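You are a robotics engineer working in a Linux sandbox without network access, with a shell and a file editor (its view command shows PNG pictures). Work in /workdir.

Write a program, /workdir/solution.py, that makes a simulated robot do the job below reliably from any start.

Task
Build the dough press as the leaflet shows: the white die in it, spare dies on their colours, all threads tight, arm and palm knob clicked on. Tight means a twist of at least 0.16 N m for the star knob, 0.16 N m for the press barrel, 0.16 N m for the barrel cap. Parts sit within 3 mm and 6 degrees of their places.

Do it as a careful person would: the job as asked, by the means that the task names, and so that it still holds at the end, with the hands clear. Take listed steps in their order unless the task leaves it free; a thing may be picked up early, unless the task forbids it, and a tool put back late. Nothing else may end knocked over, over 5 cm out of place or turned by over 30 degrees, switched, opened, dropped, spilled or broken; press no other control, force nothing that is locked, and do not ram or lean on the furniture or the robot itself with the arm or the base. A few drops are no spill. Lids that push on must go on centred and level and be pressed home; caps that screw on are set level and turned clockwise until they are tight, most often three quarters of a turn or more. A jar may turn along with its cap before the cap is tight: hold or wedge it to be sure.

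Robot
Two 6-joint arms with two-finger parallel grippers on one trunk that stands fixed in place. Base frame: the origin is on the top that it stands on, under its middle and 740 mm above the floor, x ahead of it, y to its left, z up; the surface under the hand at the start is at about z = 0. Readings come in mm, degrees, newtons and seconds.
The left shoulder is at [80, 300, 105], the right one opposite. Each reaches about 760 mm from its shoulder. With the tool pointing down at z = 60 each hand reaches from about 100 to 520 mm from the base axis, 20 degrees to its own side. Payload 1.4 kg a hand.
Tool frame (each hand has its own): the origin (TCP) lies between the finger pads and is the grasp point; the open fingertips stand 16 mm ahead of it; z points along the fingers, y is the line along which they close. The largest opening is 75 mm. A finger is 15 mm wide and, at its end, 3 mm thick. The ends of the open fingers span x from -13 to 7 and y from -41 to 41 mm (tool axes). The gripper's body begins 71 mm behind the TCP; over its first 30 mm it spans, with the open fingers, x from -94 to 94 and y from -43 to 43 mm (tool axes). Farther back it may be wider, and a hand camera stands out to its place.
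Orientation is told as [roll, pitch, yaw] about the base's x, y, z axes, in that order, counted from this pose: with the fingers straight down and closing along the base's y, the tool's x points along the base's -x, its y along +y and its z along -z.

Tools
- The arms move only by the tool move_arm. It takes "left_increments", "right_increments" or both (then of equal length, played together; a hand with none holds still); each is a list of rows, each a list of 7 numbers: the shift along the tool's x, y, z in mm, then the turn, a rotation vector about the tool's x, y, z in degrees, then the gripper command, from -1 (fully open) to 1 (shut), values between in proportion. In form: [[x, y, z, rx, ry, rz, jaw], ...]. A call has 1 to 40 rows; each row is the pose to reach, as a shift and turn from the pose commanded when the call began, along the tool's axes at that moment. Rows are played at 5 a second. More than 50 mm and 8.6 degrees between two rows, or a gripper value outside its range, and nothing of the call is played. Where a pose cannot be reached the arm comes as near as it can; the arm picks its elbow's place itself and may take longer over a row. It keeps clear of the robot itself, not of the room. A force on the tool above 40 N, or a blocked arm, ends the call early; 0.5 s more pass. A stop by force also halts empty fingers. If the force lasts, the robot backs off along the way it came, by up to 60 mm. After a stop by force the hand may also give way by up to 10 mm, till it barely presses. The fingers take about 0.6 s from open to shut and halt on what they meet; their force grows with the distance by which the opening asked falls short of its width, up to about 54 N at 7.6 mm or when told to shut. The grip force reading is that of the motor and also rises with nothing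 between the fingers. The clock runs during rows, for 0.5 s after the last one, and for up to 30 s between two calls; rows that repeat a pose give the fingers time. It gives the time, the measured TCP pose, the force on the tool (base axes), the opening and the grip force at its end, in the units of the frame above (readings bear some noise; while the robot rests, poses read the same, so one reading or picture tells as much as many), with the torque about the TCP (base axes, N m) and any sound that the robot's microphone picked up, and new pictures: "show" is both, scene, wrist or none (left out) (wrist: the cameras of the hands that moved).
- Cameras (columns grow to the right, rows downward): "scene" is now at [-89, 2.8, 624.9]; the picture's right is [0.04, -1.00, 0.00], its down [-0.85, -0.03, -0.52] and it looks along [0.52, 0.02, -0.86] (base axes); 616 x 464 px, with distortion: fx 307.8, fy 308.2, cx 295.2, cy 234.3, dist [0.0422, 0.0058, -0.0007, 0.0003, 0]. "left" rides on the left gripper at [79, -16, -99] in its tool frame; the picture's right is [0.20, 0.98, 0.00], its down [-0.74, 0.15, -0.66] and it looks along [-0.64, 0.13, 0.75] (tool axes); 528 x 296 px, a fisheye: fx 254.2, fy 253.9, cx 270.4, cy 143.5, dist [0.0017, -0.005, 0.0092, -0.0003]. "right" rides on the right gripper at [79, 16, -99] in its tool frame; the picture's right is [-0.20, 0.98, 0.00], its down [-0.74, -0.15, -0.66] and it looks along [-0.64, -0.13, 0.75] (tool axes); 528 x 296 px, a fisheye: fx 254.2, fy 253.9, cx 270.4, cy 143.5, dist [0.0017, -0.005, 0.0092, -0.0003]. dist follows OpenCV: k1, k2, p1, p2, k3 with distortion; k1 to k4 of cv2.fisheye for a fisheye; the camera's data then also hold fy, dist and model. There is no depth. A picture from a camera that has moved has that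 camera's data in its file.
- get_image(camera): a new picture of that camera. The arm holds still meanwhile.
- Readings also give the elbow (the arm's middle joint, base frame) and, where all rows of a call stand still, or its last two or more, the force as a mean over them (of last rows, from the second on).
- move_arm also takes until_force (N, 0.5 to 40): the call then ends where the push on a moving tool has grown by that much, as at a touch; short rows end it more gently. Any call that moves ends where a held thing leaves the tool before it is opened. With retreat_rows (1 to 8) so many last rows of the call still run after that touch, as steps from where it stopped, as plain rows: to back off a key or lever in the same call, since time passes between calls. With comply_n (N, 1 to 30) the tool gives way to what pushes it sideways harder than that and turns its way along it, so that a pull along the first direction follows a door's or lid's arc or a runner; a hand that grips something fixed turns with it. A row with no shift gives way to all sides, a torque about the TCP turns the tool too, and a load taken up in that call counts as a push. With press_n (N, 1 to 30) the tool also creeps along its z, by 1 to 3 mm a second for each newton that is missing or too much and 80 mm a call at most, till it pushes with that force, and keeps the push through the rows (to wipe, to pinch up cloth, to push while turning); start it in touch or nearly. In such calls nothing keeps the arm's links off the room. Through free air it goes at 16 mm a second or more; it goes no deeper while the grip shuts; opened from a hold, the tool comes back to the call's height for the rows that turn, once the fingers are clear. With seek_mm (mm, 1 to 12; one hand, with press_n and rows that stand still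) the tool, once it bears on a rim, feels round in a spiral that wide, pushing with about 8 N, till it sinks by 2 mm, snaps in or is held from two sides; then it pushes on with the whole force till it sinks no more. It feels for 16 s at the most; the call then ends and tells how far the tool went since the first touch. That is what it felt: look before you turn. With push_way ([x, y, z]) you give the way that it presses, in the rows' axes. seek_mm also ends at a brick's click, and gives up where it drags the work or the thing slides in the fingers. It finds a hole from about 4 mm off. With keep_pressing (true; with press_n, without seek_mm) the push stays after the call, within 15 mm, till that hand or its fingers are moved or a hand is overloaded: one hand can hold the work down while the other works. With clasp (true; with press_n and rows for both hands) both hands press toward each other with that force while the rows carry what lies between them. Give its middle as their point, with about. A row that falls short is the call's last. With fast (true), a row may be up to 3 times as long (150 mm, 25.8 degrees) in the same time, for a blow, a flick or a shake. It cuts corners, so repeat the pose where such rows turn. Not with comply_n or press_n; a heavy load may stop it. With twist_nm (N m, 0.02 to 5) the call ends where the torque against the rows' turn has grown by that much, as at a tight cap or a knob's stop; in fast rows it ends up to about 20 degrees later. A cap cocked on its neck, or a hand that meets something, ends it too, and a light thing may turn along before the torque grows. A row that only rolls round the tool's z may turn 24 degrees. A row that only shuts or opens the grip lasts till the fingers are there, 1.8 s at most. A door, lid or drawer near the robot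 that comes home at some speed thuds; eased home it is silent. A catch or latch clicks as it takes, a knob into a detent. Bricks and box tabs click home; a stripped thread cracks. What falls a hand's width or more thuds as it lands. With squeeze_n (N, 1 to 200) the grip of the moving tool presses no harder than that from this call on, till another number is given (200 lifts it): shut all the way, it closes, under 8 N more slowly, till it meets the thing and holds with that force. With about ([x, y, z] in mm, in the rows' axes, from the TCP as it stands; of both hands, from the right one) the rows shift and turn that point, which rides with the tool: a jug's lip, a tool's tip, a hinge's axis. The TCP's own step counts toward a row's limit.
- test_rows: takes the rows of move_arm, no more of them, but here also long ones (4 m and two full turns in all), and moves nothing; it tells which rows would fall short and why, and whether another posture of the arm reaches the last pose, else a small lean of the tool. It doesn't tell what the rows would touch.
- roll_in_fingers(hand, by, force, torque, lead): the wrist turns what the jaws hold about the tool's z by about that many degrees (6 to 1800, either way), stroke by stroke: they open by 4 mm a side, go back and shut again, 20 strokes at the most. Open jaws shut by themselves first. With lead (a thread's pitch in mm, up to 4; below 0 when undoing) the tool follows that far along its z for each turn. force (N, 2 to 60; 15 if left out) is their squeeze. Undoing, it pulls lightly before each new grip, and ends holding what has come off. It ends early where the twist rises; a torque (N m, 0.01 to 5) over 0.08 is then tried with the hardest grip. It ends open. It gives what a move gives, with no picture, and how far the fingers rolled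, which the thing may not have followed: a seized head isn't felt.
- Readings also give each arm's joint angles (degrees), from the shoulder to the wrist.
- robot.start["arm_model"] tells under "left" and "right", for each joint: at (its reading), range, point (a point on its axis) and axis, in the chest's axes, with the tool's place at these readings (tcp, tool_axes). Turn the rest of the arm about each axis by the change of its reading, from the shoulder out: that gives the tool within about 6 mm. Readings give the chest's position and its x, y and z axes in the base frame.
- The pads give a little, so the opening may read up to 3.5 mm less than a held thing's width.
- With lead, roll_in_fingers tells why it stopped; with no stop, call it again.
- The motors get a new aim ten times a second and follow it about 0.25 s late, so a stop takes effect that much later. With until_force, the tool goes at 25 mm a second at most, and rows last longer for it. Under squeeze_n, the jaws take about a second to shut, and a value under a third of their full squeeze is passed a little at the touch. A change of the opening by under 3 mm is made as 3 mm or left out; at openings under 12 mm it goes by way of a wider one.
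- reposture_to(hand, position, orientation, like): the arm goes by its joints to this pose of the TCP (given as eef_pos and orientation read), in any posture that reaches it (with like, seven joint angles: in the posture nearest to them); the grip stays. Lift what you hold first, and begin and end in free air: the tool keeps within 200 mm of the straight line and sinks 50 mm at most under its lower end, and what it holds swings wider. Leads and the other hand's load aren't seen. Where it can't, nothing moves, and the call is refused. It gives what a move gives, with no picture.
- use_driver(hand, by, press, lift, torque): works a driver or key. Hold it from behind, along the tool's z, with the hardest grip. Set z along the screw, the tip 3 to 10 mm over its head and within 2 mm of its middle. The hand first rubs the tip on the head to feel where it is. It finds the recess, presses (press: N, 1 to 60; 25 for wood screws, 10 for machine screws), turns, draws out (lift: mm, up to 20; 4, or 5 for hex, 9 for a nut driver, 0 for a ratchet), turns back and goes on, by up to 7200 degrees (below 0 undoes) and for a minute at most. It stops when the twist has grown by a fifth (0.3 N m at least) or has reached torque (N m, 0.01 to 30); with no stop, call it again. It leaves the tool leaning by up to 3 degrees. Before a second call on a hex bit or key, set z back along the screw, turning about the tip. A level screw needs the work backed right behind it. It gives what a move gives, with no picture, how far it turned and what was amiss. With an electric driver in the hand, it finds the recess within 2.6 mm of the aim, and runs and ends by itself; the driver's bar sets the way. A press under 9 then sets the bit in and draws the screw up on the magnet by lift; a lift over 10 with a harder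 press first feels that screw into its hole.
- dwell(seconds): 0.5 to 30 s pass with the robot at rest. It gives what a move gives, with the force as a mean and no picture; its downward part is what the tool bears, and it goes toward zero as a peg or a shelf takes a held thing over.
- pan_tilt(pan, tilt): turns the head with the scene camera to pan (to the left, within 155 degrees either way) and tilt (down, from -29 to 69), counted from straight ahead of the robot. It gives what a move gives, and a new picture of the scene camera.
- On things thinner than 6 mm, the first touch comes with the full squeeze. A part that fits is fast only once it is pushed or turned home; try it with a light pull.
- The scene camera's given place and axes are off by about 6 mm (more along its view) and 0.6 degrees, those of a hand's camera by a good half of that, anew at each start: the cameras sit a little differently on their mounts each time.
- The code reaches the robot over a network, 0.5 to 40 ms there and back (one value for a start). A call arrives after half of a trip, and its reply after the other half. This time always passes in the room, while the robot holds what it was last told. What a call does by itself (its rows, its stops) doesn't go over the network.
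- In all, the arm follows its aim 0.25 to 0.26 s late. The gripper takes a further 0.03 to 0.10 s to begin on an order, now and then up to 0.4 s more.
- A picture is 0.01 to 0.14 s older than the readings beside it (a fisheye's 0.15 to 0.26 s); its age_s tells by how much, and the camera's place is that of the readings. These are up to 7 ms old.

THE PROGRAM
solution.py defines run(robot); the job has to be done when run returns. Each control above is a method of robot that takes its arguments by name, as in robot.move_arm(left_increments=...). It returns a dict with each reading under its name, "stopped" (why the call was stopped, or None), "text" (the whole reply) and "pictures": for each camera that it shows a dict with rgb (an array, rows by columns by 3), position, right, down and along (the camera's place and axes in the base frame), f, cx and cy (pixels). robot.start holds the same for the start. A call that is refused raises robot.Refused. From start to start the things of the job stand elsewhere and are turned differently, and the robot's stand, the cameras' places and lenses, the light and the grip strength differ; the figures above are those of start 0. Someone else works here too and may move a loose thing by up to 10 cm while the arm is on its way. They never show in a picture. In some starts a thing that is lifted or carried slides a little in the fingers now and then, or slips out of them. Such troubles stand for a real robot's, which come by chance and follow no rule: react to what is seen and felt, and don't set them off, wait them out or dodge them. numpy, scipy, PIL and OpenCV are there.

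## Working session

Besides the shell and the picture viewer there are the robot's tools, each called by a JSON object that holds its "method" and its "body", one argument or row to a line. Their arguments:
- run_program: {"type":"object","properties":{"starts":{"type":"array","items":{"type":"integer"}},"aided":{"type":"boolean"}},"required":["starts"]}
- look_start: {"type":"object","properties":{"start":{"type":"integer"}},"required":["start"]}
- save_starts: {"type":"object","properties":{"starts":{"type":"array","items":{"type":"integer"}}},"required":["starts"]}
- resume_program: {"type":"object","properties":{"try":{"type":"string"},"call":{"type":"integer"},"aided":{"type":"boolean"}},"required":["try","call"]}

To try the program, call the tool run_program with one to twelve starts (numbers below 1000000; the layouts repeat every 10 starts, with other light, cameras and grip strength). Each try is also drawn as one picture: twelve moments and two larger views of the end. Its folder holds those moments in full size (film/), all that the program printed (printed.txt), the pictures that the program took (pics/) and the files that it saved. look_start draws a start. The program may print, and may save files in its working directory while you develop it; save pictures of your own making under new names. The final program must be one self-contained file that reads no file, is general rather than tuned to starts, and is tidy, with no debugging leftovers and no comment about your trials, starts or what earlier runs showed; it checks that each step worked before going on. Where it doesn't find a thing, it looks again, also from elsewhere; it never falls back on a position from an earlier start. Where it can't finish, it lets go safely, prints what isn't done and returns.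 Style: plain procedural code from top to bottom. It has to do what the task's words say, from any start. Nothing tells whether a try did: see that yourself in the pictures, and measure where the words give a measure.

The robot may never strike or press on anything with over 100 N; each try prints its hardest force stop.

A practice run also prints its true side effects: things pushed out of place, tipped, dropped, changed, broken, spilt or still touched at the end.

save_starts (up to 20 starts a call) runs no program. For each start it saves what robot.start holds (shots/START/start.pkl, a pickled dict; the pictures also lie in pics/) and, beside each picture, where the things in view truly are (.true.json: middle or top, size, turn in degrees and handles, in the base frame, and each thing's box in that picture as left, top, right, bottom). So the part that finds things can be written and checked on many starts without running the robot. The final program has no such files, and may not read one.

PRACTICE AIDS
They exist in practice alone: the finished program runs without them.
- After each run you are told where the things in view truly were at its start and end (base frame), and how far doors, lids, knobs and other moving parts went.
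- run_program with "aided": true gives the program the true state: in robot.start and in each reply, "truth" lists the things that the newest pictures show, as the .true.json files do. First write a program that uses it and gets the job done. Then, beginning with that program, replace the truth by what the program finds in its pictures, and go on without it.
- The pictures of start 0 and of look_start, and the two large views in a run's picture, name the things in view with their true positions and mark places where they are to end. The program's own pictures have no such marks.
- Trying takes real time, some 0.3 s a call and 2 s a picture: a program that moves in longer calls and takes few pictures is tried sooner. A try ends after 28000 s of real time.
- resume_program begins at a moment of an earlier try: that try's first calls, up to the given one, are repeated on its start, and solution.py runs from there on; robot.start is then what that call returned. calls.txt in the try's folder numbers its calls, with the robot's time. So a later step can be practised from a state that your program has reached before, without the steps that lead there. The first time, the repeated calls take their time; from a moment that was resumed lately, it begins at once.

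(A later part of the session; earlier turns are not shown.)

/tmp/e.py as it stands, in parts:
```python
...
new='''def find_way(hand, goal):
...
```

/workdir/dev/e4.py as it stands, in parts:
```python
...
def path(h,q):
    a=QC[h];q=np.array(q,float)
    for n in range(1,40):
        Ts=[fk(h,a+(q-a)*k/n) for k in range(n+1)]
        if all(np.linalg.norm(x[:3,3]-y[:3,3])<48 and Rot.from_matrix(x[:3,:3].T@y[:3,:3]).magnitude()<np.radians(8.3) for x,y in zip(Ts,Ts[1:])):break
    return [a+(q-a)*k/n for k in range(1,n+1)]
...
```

View /workdir/runs/042_start362/film.png

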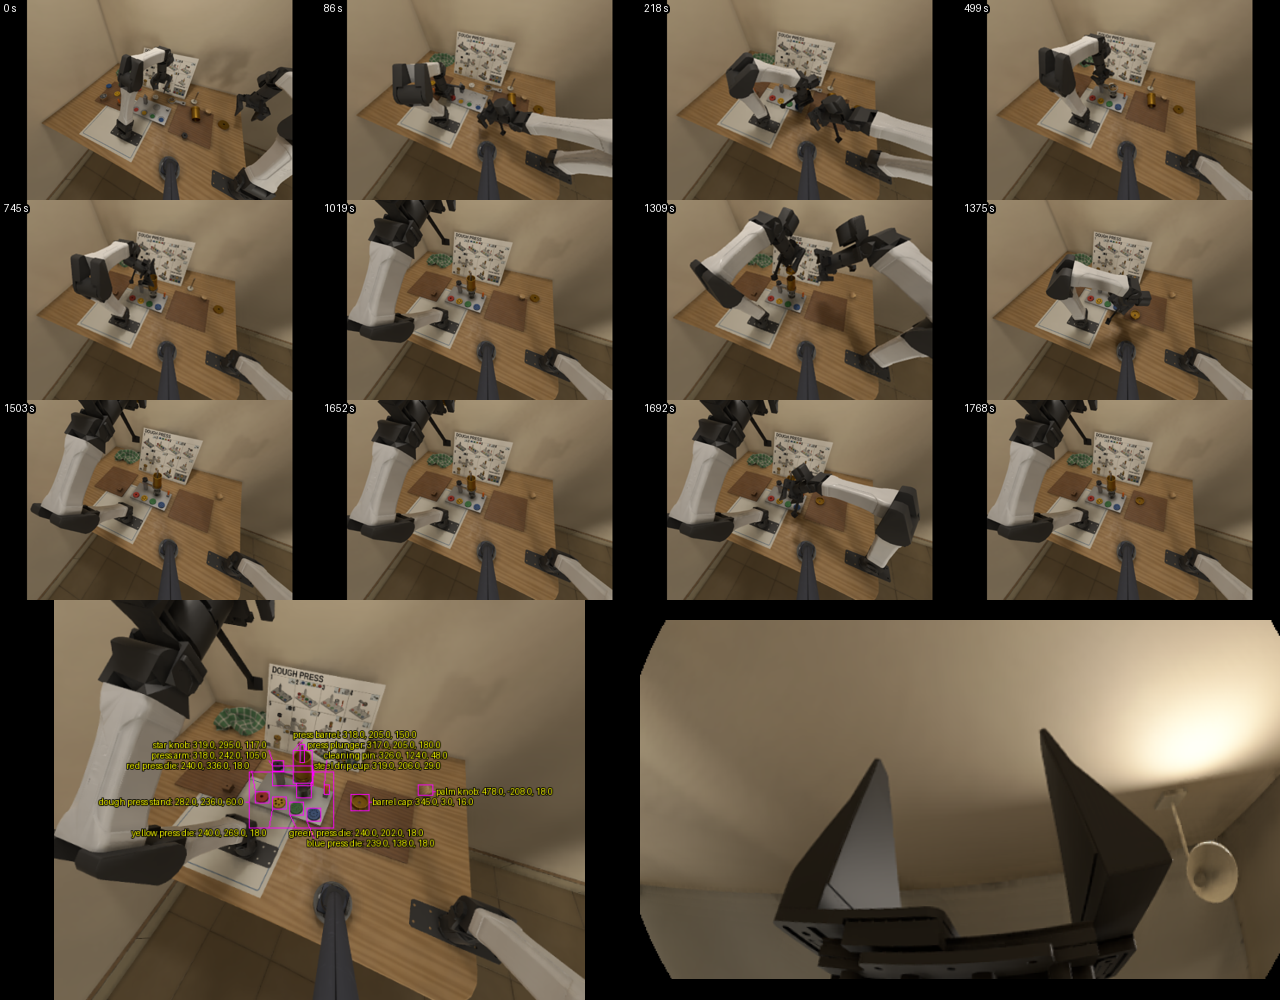

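```bash
cd /workdir; ls -la src; sed -n 1560,2110p solution.py
```

```text
total 136
drwxr-xr-x 2 agent agent  4096 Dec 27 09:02 .
drwxr-xr-x 8 agent agent  4096 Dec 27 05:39 ..
-rw-r--r-- 1 agent agent  4654 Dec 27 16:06 10_geometry.py
-rw-r--r-- 1 agent agent  8861 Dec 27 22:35 20_shapes.py
-rw-r--r-- 1 agent agent  9013 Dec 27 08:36 30_vision.py
-rw-r--r-- 1 agent agent  7508 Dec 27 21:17 40_belief.py
-rw-r--r-- 1 agent agent  5543 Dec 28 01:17 45_look.py
-rw-r--r-- 1 agent agent 18016 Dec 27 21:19 47_find.py
-rw-r--r-- 1 agent agent  7320 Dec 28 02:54 50_room.py
-rw-r--r-- 1 agent agent  7178 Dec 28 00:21 55_motion.py
-rw-r--r-- 1 agent agent 10817 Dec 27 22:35 60_plan.py
-rw-r--r-- 1 agent agent  5832 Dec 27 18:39 65_seek.py
-rw-r--r-- 1 agent agent 13167 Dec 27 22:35 70_handle.py
-rw-r--r-- 1 agent agent  5824 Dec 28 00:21 80_run.py
    """Follows the loose things that are no longer where they were."""
    follow_stand(picture)
    movable = [name for name in known_things() if loose(name) or name in (*FIXTURES[1:], *POCKETS) and not holder_of(name)]
    fits = {name: match(name, picture, spread(1.5, 1.5)) for name in movable}
    find_anew([name for name, seen in fits.items() if seen and seen['amount'] > 25 and seen['match'] < 0.55], picture)


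def turn_head(pan, tilt):
    return take_in('scene', act('pan_tilt', pan=float(pan), tilt=float(tilt))['pictures']['scene'])


def look_over(picture):
    """Finds all that is lost in a picture of the head camera."""
    review(picture)
    scan(picture, ['stand'])
    if not lost('stand'):
        scan(picture, FIXTURES)
        scan(picture, STEPS)


def survey():
    """Raises the arms and looks over the whole table; the head ends facing the stand."""
    for hand in SIDE:
        park(hand)
    picture = turn_head(25, 58)
    look_over(picture)
    chart_walls(picture)
    chart_napkin(picture)
    if any(map(lost, SHAPES)):
        look_over(turn_head(-22, 60))
    if lost('stand'):
        raise RuntimeError('the stand is not to be seen')
    look_over(turn_head(angle(*(middle_of('stand') - where('head')[:3, 3])[1::-1]) - 8, 57))


def calibrate(hand):
    """Learns an arm's errors by looking at the stand from two places; the head camera tells if that was moved meanwhile."""
    park(other_hand(hand))
    for along, near in ((-100, 260), (70, 200)):
        for point in apply(where('stand'), np.array([(way * along * SIDE[hand], 0, PLATE_TOP) for way in (1, 0, -1)])):
            if watch(hand, point, ['stand'], hand + ' camera' if near < 250 else None, near):
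                break
        follow_stand(look('scene'))
        picture = look(hand)
        if not spot('stand', picture):
            forget_bends(hand, 1)
            raise RuntimeError('the %s hand does not see the stand where it was' % hand)
        spot(hand + ' board', picture, least=0.6)


def fold_napkin(near):
    """Pinches the napkin's edge next to a place, if a hand gets there, and lays it back towards the napkin's middle."""
    cloth = JOB['napkin']
    edge = cloth[norm(cloth - near, axis=1).argmin()]
    way = np.r_[unit(cloth.mean(0) - edge), 0]
    inward, headings, tilts = (a.ravel() for a in np.meshgrid((35, 45, 55), np.arange(0, 360, 15), np.arange(0, 61, 10)))
    tips = shift(*edge, 1.5 + 5 * np.sin(np.radians(tilts))) @ shift(*np.outer(way, inward))
    pinch = tips @ turn('z', headings) @ turn('y', -tilts) @ DOWN @ shift(z=-TIP)
    stops = shift(*(np.outer((0, 0, 60, 60, 60), way) + np.outer((0, 60, 55, 30, 95), (0, 0, 1))).T) @ pinch[:, None]
    hand = 'left' if edge[1] > 0 else 'right'
    costs = strain_of(hand, stops, 44) + (tilts / 30) ** 2 + ((inward - 40) / 12) ** 2 + whim(len(tilts))
    if costs.min() >= BARRED:
        return
    pinch, above, carried, laid, clear = stops[costs.argmin()]
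    park(other_hand(hand))
    JOB[hand]['opening'] = 44.0
    travel(hand, joints_for(hand, above))
    glide(hand, pinch, 8, force=(0, 0, -1))
    if set_jaws(hand, 0, 20) < 20:
        glide(hand, above, rest=0)
        glide(hand, carried, rest=0)
        glide(hand, laid)
        above = clear
    set_jaws(hand, 55)
    glide(hand, above, rest=0)
    JOB['napkin'] = NOWHERE[None, :2, 3]
    survey()


def look_closely(name):
    """Has a hand's camera find out how a part lies; tells whether the napkin lies on it."""
    hand = 'left' if middle_of(name)[1] > 0 else 'right'
    park(other_hand(hand))
    if not watch(hand, middle_of(name), [name], near=220):
        return False
    picture = look(hand)
    if napkin_gap(middle_of(name)) < 70:
        spot(name, picture)
        chart_napkin(picture)
        if napkin_share(name, picture) > 0.17:
            return True
    find_anew([name], picture)
    return False


def seek(name):
    """Finds a lost part: with the head camera, then with the hands' cameras, and at last under the napkin."""
    if lost(name):
        survey()
    if lost(name) and not fallen(name) and (name in JOB['last'] or name in JOB['not at'] or JOB['tries']):
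        JOB['fallen'].add(name)
        survey()
    for aside in ((170, -110), (170, 110), (-90, 140), (-90, -140)):
        point = np.r_[np.clip(expected(name) + aside, TABLE[0] + 100, JOB['walls'] - 130), 10]
        hand = 'left' if point[1] > 0 else 'right'
        if lost(name):
            park(other_hand(hand))
        if lost(name) and watch(hand, point, [], near=270):
            picture = look(hand)
            spot('stand', picture, (0, NUDGED))
            scan(picture, [name])
    if lost(name) and JOB['not at'].pop(name, None) and JOB['tries'] % 2:
        survey()
    for _ in range(3):
        if lost(name) and napkin_gap(expected(name)) < 280:
            fold_napkin(expected(name))
    if lost(name):
        raise RuntimeError('the %s is not to be found' % name)


# ---------------------------------------------------------------- taking and leaving parts

def hand_over(name, to, cov):
    """From now on the thing goes with another."""
    T, _, known = relative(name, to)
    believe(name, T, known + cov, to)


def aim(name, pose):
    """The tool pose that brings a held part to a pose."""
    return pose @ inv(JOB['things'][name]['pose'])


def grasp(name, hand, grip):
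    """Closes a hand on a part, unless a look from near shows that this grip will not do; tells whether it did."""
    park(other_hand(hand))
    JOB[hand]['opening'] = 75.0
    doubt(name, spread(1.5, 1))
    ready = backed_off(name, grip['pose'])
    leeway = about_middle(name, where(name), 2 * LEVEL) if lean(where(name)) > 45 else spread(5, 7)
    for share in (1, 0.3, 0.1):
        travel(hand, joints_for(hand, where(name) @ ready), 3)
        picture = look(hand)
        if not spot(name, picture, (0, share * leeway), 0.4 if name == 'palm knob' else 0.5):
            dismiss(name)
            scan(picture, [name])
            return False
        if loose(name) and handling_costs(hand, name, where(name)[None], grip['pose'], 30)[0] >= BARRED:
            return False
        if norm((where(name) @ ready - where(hand))[:3, 3]) < 9:
            break
    if napkin_gap(middle_of(name)) < 70:
        risk = cloth_risk(name, where(name) @ grip['pose'])
        chart_napkin(picture)
        if cloth_risk(name, where(name) @ grip['pose']) > max(risk + 2, 7):
            return False
    JOB[hand]['opening'] = wide(name)
    glide(hand, where(name) @ ready @ shift(z=12), rest=1)
    for short in (4.5, 0):
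        glide(hand, where(name) @ grip['pose'] @ shift(z=-short))
    settle(hand, where(name) @ grip['pose'], 1.8, 1.4)
    width = set_jaws(hand, 0)
    if not -5 < width - grip['width'] < 3:
        doubt(name, SLID)
        raise RuntimeError('missed the %s' % name)
    JOB[hand].update({'held width': width, 'grip': grip['pose'], 'taken at': [where(name)] * loose(name)})
    JOB['fallen'].discard(name)
    JOB['not at'].pop(name, None)
    off = untwist(relative(name, hand)[0] @ grip['pose']) * (1, 0, 1, 0, 1, 0)
    carry = adjoint(grip['pose'] @ shift(z=grip['depth']))
    believe(name, twist(off) @ inv(grip['pose']), carry @ spread((1.5, 0.3, 1.5), (0.6, 2.5, 1.5)) @ carry.T, hand)
    return True


def let_go(name, hand, on, cov):
    grip = inv(JOB['things'][name]['pose'])
    hand_over(name, on, cov)
    JOB['last'][name] = middle_of(name)[:2]
    set_jaws(hand, wide(name))
    draw_back(hand, where(name) @ backed_off(name, grip), 3)


def study(name, hand, *more):
    """Looks at a part and at what it is to go on, with both hands' cameras and any more; tells whether the part is seen."""
    doubt(name, spread(0.3, 0.3))
    pictures, press_seen = [look(camera) for camera in (hand, other_hand(hand), *more)], []
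    for picture in pictures:
        press_seen.append(spot('stand', picture, (0, NUDGED)))
        press_seen += [spot(other, picture) for other in ('press arm', 'barrel', 'plunger') if other in JOB['done']]
    if False in press_seen and True not in press_seen and not spot('stand', look('scene'), (0, NUDGED)):
        raise RuntimeError('the stand is not where it was')
    return follow(name, pictures)


def offset(name):
    """A part's place over its seat."""
    return (inv(seat_of(name)) @ where(name))[:3, 3]


def note_fall(name):
    """A part that left the fingers over its seat has dropped on to that; elsewhere it has to be looked for."""
    parent, seat, rims, fastening = STEPS[name]
    if norm(offset(name)[:2]) > 6:
        JOB['fallen'].add(name)
        lose(name)
    else:
        height = 0 if fastening == 'laid' else min(offset(name)[2], rims[-1][0] - 2)
        believe(name, seat @ shift(z=height), spread((2, 2, 5), 4), parent)


def set_down(name, hand, place):
    park(other_hand(hand))
    grip = inv(JOB['things'][name]['pose'])
    places = place @ turn('z', turns_of(name, 10))
    place = places[handling_costs(hand, name, places, grip, 30).argmin()]
    travel(hand, joints_for(hand, aim(name, shift(z=25) @ place)), 3)
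    follow(name, [look(hand)])
    glide(hand, aim(name, shift(z=5) @ place), rest=0)
    glide(hand, aim(name, shift(z=-2.5) @ place), 3)
    landed = shift(*(where(name) - place)[:2, 3]) @ place
    let_go(name, hand, None, spread(1, 1))
    believe(name, landed, about_middle(name, landed, LEVEL))


def over_seat(name, heading, height, aside=(0, 0, 0)):
    return aim(name, shift(*aside) @ seat_of(name) @ turn('z', heading) @ shift(z=height))


RASTER = [(0, 0), (0, 0)] + [(out, across * (-1) ** k) for k, (out, across) in enumerate(
    [(0, 1.5), (0, 1.5), (0.7, 1.5), (0.7, 2), (-0.7, 2), (-0.7, 2), (-1.4, 2), (-1.4, 2.5), (0, 2.5), (1.4, 2.5), (1.4, 2.5),
     (2.1, 2.5), (2.1, 3), (0.7, 3), (-0.7, 3), (-2.1, 3), (-2.1, 3), (-2.8, 3), (0, 3), (2.8, 3)])]


def feel_in(name, hand, heading, rim, sink):
    """Lowers the part past a rim; if it bears on it, slides it lightly to and fro till it sinks.

    A die needs only to be centred: the fingertips may bear on the rim, and it drops in when it is let go.
    """
    if offset(name)[2] > rim + 4:
        glide(hand, over_seat(name, heading, rim + 3), 8, rest=3)
        study(name, hand)
    outward, die = unit((seat_of(name) - shift(60, 300 * SIDE[hand]))[:3, 3] * (1, 1, 0)), SHAPES[name] is DIE
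    for k, (out, across) in enumerate(RASTER):
        if k == 0 or die and k % 4 == 0:
            settle(hand, over_seat(name, heading, rim + 2), 0.6, 1.5)
            glide(hand, over_seat(name, heading, rim - 4.5), 2, rest=3, force=(0, 0, -0.3))
            drag = 0.8
        else:
            aside = out * outward + across * np.cross([0, 0, 1], outward)
            way = unit((seat_of(name)[:3, 3] + aside - where(name)[:3, 3]) * (1, 1, 0))
            glide(hand, over_seat(name, heading, offset(name)[2] - 2, aside), 2, rest=3, force=drag * way - (0, 0, 1))
            drag = np.clip(drag + 0.15 * (seat_of(name)[:3, 3] + aside - where(name)[:3, 3]) @ way, 0, 3)
        study(name, hand)
        sunk, astray = offset(name)[2] < rim - sink, norm(offset(name)[:2])
        if sunk and astray > 6:
            break
        if sunk or die and k > 2 and astray < 1:
            return
    raise RuntimeError('the %s does not go in' % name)


def press(hand, force, rest=2):
    return glide(hand, shift(z=-0.5 * np.sign(force)) @ where(hand), rest=rest, force=(0, 0, -force))


def holder_of(name):
    return JOB['things'][name]['on'] if JOB['things'][name]['on'] in SIDE else None


def bring(name):
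    """Takes a part, by way of the table if need be, into a hand that can seat it."""
    folds = 0
    for _ in range(10):
        if holder_of(name):
            return holder_of(name)
        seek(name)
        doubtful = fallen(name) or name in JOB['not at'] or lean(where(name)) > 5 or napkin_gap(middle_of(name)) < 70
        covered = doubtful and look_closely(name)
        hand, grip, place = plan(name)
        if folds < 3 and (covered or cloth_risk(name, where(name) @ grip['pose']) > 7):
            folds += 1
            fold_napkin(middle_of(name)[:2])
            continue
        if grasp(name, hand, grip):
            draw_back(hand, shift(z=30) @ where(hand), 0)
            if place is not None:
                set_down(name, hand, place)
    raise RuntimeError('could not get a good grip on the %s' % name)


def observe(name, hand, height):
    """Has the other hand watch a part's seat; tells whether the part is seen."""
    lowered = shift(z=-offset(name)[2]) @ where(hand)
    postures = list(joints_for(hand, np.array([where(hand), lowered, lowered @ shift(z=-40)])))
    placed = watch(other_hand(hand), seat_of(name)[:3, 3] + (0, 0, height), [name, STEPS[name][0]], hand + ' camera', others=postures)
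    return study(name, hand) if placed else study(name, hand, 'scene')


def line_up(name, hand):
    """Brings the held part over its seat; returns the turn in which it is to go on."""
    costs = seating_costs(hand, name, inv(JOB['things'][name]['pose'])[None])[0]
    if costs.min() >= BARRED:
        put_aside(hand)
        raise RuntimeError('the %s cannot be seated with this grip' % name)
    heading = turns_of(name, 10)[np.argmin(costs + whim(len(costs)))]
    JOB['snapped'] = False
    travel(hand, joints_for(hand, over_seat(name, heading, hover(name))), 3)
    observe(name, hand, np.mean(STEPS[name][2], 0)[0])
    return heading


def put_aside(hand):
    """Sets down what a hand holds, at a free place or else where it was taken."""
    name, held = load_of(hand)
    for places in (free_places(name) + free_places(name, True), JOB[hand]['taken at']):
        costs = [handling_costs(hand, name, place @ turn('z', turns_of(name, 10)), inv(held), 30).min() + lean(place) / 3
                 for place in places]
        if places and min(costs) < BARRED:
            return set_down(name, hand, places[np.argmin(costs)])
    raise RuntimeError('found no place for the %s' % name)


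def lay_in(name, hand, heading):
    glide(hand, over_seat(name, heading, -1.5), 8)
    let_go(name, hand, STEPS[name][0], spread(1.5, 1.5))


def click_on(name, hand, heading):
    """Presses ever harder till the part is heard to snap on."""
    glide(hand, over_seat(name, heading, max(0, offset(name)[2] - 5)), 3, rest=0)
    for force in (5, 10, 16, 22, 28, 34):
        press(hand, force)
        if JOB['snapped']:
            break
    relax(hand)
    let_go(name, hand, STEPS[name][0], spread(1.5, 1.5))
    doubt('stand', NUDGED / 4)
    if not JOB['snapped']:
        raise RuntimeError('the %s does not click on' % name)
    print('the %s clicked on' % name)


PITCHES = {'star knob': 1.25, 'barrel': 2.0, 'barrel cap': 2.0}
FIRM = 0.5


def swing(name, hand, grip, headings, heights, pace=56, **options):
    """Turns the tool about the seat's axis, from one heading and height to another."""
    poses = seat_of(name) @ turn('z', np.linspace(*headings, 30)) @ shift(z=np.linspace(*heights, 30)) @ grip
    return steer(hand, paced(hand, joints_for(hand, poses), pace), **options)


def stroke_ends(name, hand, grip, heading):
    """The headings between which the hand can turn the part, with a little left over for tightening it."""
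    ends = []
    for way in (1, -1):
        headings = heading + way * np.arange(0, 220, 5.0)
        poses = seat_of(name) @ turn('z', headings) @ shift(z=[[0], [8]]) @ grip
        costs = strain_of(hand, poses[..., None, :, :], wide(name), name).max(0)
        ends.append(headings[max(0, np.cumprod(costs < 15).sum() - 1)])
    return ends[0], ends[1] + 5


def screw_on(name, hand, heading):
    """Turns the part in strokes till the twist rises, and then makes sure that it is tight."""
    parent, seat = STEPS[name][:2]
    press(hand, 2)
    press(hand, 4, 3)
    study(name, hand)
    park(other_hand(hand))
    grip, height = inv(JOB['things'][name]['pose']), offset(name)[2]
    believe(name, seat @ shift(z=height), spread((0.4, 0.4, 2), 0.7), parent)
    first, last = stroke_ends(name, hand, JOB[hand]['grip'], heading)
    start, torque, droop, to_go = heading, 0, 0, 2.2 * 360 * max(height, 4) / PITCHES[name]
    for stroke in itertools.count():
        if set_jaws(hand, 0, 22) < JOB[hand]['held width'] - 6:
            raise RuntimeError('missed the %s' % name)
        droop = np.clip(droop + 0.6 * (height - (inv(seat_of(name)) @ where(hand) @ inv(grip))[2, 3]), -2, 7)
        lower = max(0, height - PITCHES[name] * (start - last) / 360)
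        reply = swing(name, hand, grip, (start, last), (height, lower), 22, rest=1, force=(0, 0, -(stroke < 2)), twist_nm=0.3)
        held = inv(seat_of(name)) @ where(hand) @ inv(grip)
        end = last + (angle(held[1, 0], held[0, 0]) - last + 90) % 360 - 90
        height, to_go = np.interp(end, (last, start), (lower, height)), to_go - max(start - end, 40)
        if reply['stopped'] or reply[hand + '_wrist_torque'][2] > 0.25:
            set_jaws(hand, 0)
            for _ in range(6):
                reply = swing(name, hand, grip, (end, end - 1.5), (height, height))
                end, torque = end - 1.5, reply[hand + '_wrist_torque'][2]
                if torque > FIRM:
                    break
            relax(hand)
        set_jaws(hand, wide(name))
        if torque > FIRM or to_go < 0:
            break
        start, grip = first, JOB[hand]['grip']
        swing(name, hand, grip, (end, start), (height, height + droop))
        settle(hand, seat_of(name) @ turn('z', start) @ shift(z=height + droop) @ grip, 2, 1.5)
        relax(hand)
    swing(name, hand, grip, (end, heading), (height, height), rest=0)
    draw_back(hand, seat_of(name) @ turn('z', heading) @ shift(z=height) @ backed_off(name, grip), 3)
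    JOB['things'][name]['pose'] = seat @ shift(z=height)
    doubt('stand', NUDGED / 4)
    if torque < FIRM:
        raise RuntimeError('the %s does not get tight' % name)
    print('the %s is tight: %.2f N m at the wrist' % (name, torque))
    observe(name, hand, SHAPES[name]['middle'][2] / 2)


FASTEN = {'laid': lay_in, 'clicked': click_on, 'screwed': screw_on}


# ---------------------------------------------------------------- the job

def engaged(name):
    """Whether a part is past the last rim on its way, and only has to be made fast."""
    parent, _, rims, fastening = STEPS[name]
    return fastening != 'laid' and JOB['things'][name]['on'] == parent and norm(offset(name)[:2]) < 3 and offset(name)[2] < rims[-1][0] - 1


def take_hold_again(name):
    """Grips a part on its seat; returns the hand and the part's turn."""
    costs = {hand: seating_costs(hand, name, column(name, 'pose')) + (2 * column(name, 'cost') + column(name, 'seating'))[:, None]
             for hand in SIDE}
    hand = min(SIDE, key=lambda hand: costs[hand].min())
    style, k = np.unravel_index(costs[hand].argmin(), costs[hand].shape)
    heading = turns_of(name, 10)[k]
    JOB['things'][name]['pose'] = STEPS[name][1] @ turn('z', heading) @ shift(z=offset(name)[2])
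    if costs[hand].min() >= BARRED or not grasp(name, hand, GRIPS[name][style]):
        raise RuntimeError('cannot take hold of the %s again' % name)
    return hand, heading


def seated(name):
    """Whether a part is within the tolerances. It cannot sink into its seat, so what seems to lie lower counts less."""
    T, allowed = inv(seat_of(name)) @ where(name), 2.4 + 0.3 * JOB['tries']
    aside = norm(apply(T, np.outer((0, SHAPES[name]['middle'][2]), (0, 0, 1)))[:, :2], axis=1).min()
    return max(aside, T[2, 3], -T[2, 3] / 2, lean(T) / 1.4 + min(T[2, 3], 0)) < allowed


def check_seat(name, hand):
    """Makes sure that a part that was let go sits in its place; in doubt it is looked at from elsewhere."""
    parent, seat = STEPS[name][:2]
    if not study(name, hand) or not seated(name):
        doubt(name, spread(1, 2))
        watch(hand, middle_of(name), [name, parent], other_hand(hand) + ' camera')
        if not study(name, hand, 'scene'):
            JOB['fallen'].add(name)
            find_anew([name], look('scene'))
            raise RuntimeError('the %s is not seen in its place' % name)
    if not seated(name):
        raise RuntimeError('the %s is not in its place' % name)
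    T = inv(seat_of(name)) @ where(name)
    believe(name, seat @ turn('z', angle(T[1, 0], T[0, 0])), spread(0.4, (0.4, 0.4, 0.7)), parent)


def surround(name):
    """Brings both cameras to a part that may lie in its seat after all; returns the hand that looks from above."""
    parent, seat = STEPS[name][:2]
    believe(name, seat, spread(2, 3), parent)
    hand = 'left' if middle_of(name)[1] > 0 else 'right'
    if not watch(hand, middle_of(name), [name, parent]):
        raise RuntimeError('cannot get a view of the %s' % name)
    watch(other_hand(hand), middle_of(name), [name, parent], hand + ' camera')
    return hand


def fit_part(name):
    parent, _, rims, fastening = STEPS[name]
    near_seat = JOB['things'][name]['on'] == parent and norm(offset(name)) < 6
    if fastening == 'laid' and near_seat and JOB['tries'] % 2:
        hand = surround(name)
    elif engaged(name):
        hand, heading = take_hold_again(name)
        FASTEN[fastening](name, hand, heading)
    else:
        hand = bring(name)
        heading = line_up(name, hand)
        for rim, sink in rims:
            feel_in(name, hand, heading, rim, sink)
        FASTEN[fastening](name, hand, heading)
    check_seat(name, hand)
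    JOB['done'].append(name)


def withdraw(hand):
    """Gets a hand clear of the work: a held part goes straight up, empty fingers open and go straight back."""
    load = load_of(hand)
    if abs(posture(hand) - PARKED).max() < 8:
        return
    relax(hand)
    if load:
        over = offset(load[0])
        draw_back(hand, shift(z=max(10, hover(load[0]) - over[2]) if norm(over[:2]) < 15 else 10) @ where(hand), 2)
    else:
        set_jaws(hand, min(75, JOB['reading'][hand + '_opening'] + 18))
        if room(hand, posture(hand), JOB[hand]['opening']) < 20:
            draw_back(hand, where(hand) @ shift(z=-45), 2)
    park(hand)


def attempt(action, *arguments):
    """Carries out an action; tells whether it went well."""
    try:
        action(*arguments)
    except (RuntimeError, ValueError, LookupError, JOB['robot'].Refused) as trouble:
        print('trouble:', trouble)
        return False
    return True


def persist(action, *arguments):
    """Tries an action several times, with the hands withdrawn and the table looked over in between."""
    for tries in range(6):
        JOB['tries'] = tries
        if attempt(action, *arguments):
            JOB['tries'] = 0
            return True
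        for hand in 2 * sorted(SIDE, key=lambda hand: bool(load_of(hand))):
            attempt(withdraw, hand)
            forget_bends(hand, 0.07)
        attempt(survey)
        for hand in SIDE:
            if load_of(hand) and tries > 1:
                attempt(put_aside, hand)
            if not load_of(hand) and tries in (2, 4):
                forget_bends(hand, 0.4)
                attempt(calibrate, hand)
    return False


def run(robot):
    JOB.update(robot=robot, reading=robot.start)
    start_belief()
    for hand in SIDE:
        spot(hand, take_in(hand, robot.start['pictures'][hand]))
    picture = take_in('scene', robot.start['pictures']['scene'])
    for names in (FIXTURES[:1], FIXTURES):
        scan(picture, names)
    going = persist(survey) and all(persist(calibrate, hand) for hand in ('right', 'left'))
    for _ in range(len(STEPS) + 5):
        attempt(review, look('scene'))
        to_do = [name for name in STEPS if name not in JOB['done']]
        if not going or not to_do:
            break
        going = persist(fit_part, to_do[0])
    for hand in SIDE:
        if load_of(hand):
            attempt(put_aside, hand)
        attempt(park, hand)
    print('not done: ' + ', '.join(to_do) if to_do else 'the dough press is built')
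```

```bash
cd /workdir/runs/042_start362; python3 - <<'EOF'
import glob,os
from PIL import Image,ImageDraw
calls={}
for l in open('calls.txt'):
    p=l.split()
    calls[p[0].strip(':')]=l.strip()
print(list(calls.values())[:3])
fs=sorted(glob.glob('pics/*.png'),key=lambda f:int(os.path.basename(f).split('_')[0]))
hs=[f for f in fs if 'scene' not in f]
print(len(hs),[os.path.basename(f) for f in hs[-170::10]])
sel=hs[-150::13][:12]
W=Image.new('RGB',(528*3,296*4))
for i,f in enumerate(sel):
    im=Image.open(f).convert('RGB');ImageDraw.Draw(im).text((4,4),os.path.basename(f),fill='yellow');W.paste(im,(528*(i%3),296*(i//3)))
W.save('/tmp/m362.png')
EOF
cmp /workdir/solution.py /workdir/runs/042_start362/solution.py && echo "solution is the one that ran"
```

```text
['1 2.7 s reposture_to', '2 5.2 s move_arm', '3 6.0 s reposture_to']
356 ['726_right.png', '754_right.png', '769_right.png', '784_right.png', '800_right.png', '830_left.png', '864_right.png', '879_right.png', '894_right.png', '910_right.png', '925_right.png', '964_right.png', '981_right.png', '997_right.png', '1012_right.png', '1027_right.png', '1062_right.png']
solution is the one that ran
```

View /tmp/m362.png

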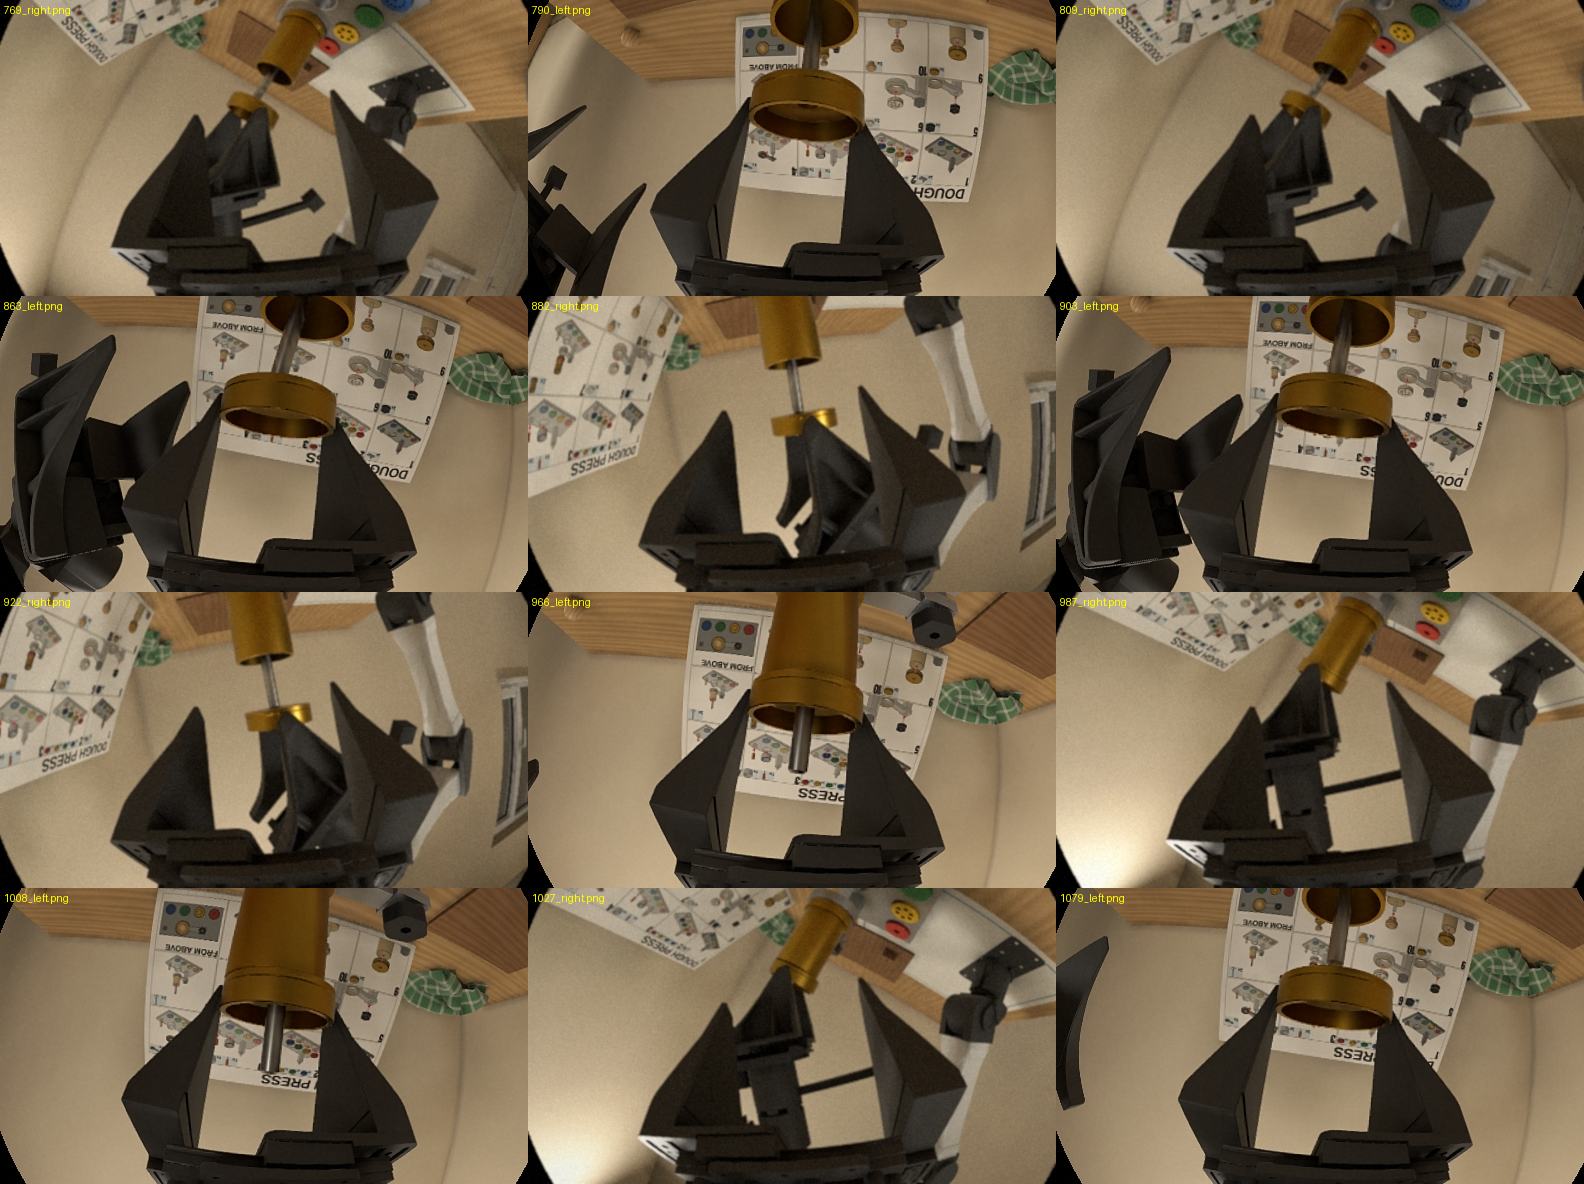

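```bash
cd /workdir; for d in $(ls -d runs/04[0-2]_* runs/03[89]_* 2>/dev/null | sort); do echo "$d $(cmp -s $d/solution.py solution.py && echo current || echo earlier) | $(grep -c trouble $d/printed.txt) troubles | $(tail -1 $d/printed.txt)"; done; cmp solution.py dev/final_039.py && echo final in place; grep -nE "open\(|pickle|truth" solution.py
```

```text
runs/039_start342 earlier | 0 troubles | the dough press is built
runs/039_start344 earlier | 0 troubles | the dough press is built
runs/039_start345 earlier | 0 troubles | the dough press is built
runs/039_start349 earlier | 0 troubles | the dough press is built
runs/040_start350 earlier | 0 troubles | the dough press is built
runs/040_start351 earlier | 0 troubles | the dough press is built
runs/040_start353 earlier | 0 troubles | the dough press is built
runs/040_start356 earlier | 0 troubles | the dough press is built
runs/040_start357 earlier | 0 troubles | the dough press is built
runs/040_start358 earlier | 2 troubles | the dough press is built
runs/041_start358 earlier | 0 troubles | stopped in row 23 (left hand): the force on the tool passed its limit at 41 N (the readings are from after the stop); the commanded pose is now the measured one
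runs/042_start360 current | 0 troubles | the dough press is built
runs/042_start361 current | 0 troubles | the dough press is built
runs/042_start362 current | 6 troubles | not done: barrel cap, palm knob
runs/042_start365 current | 0 troubles | the dough press is built
runs/042_start367 current | 0 troubles | the dough press is built
runs/042_start368 current | 0 troubles | the dough press is built
final in place
```

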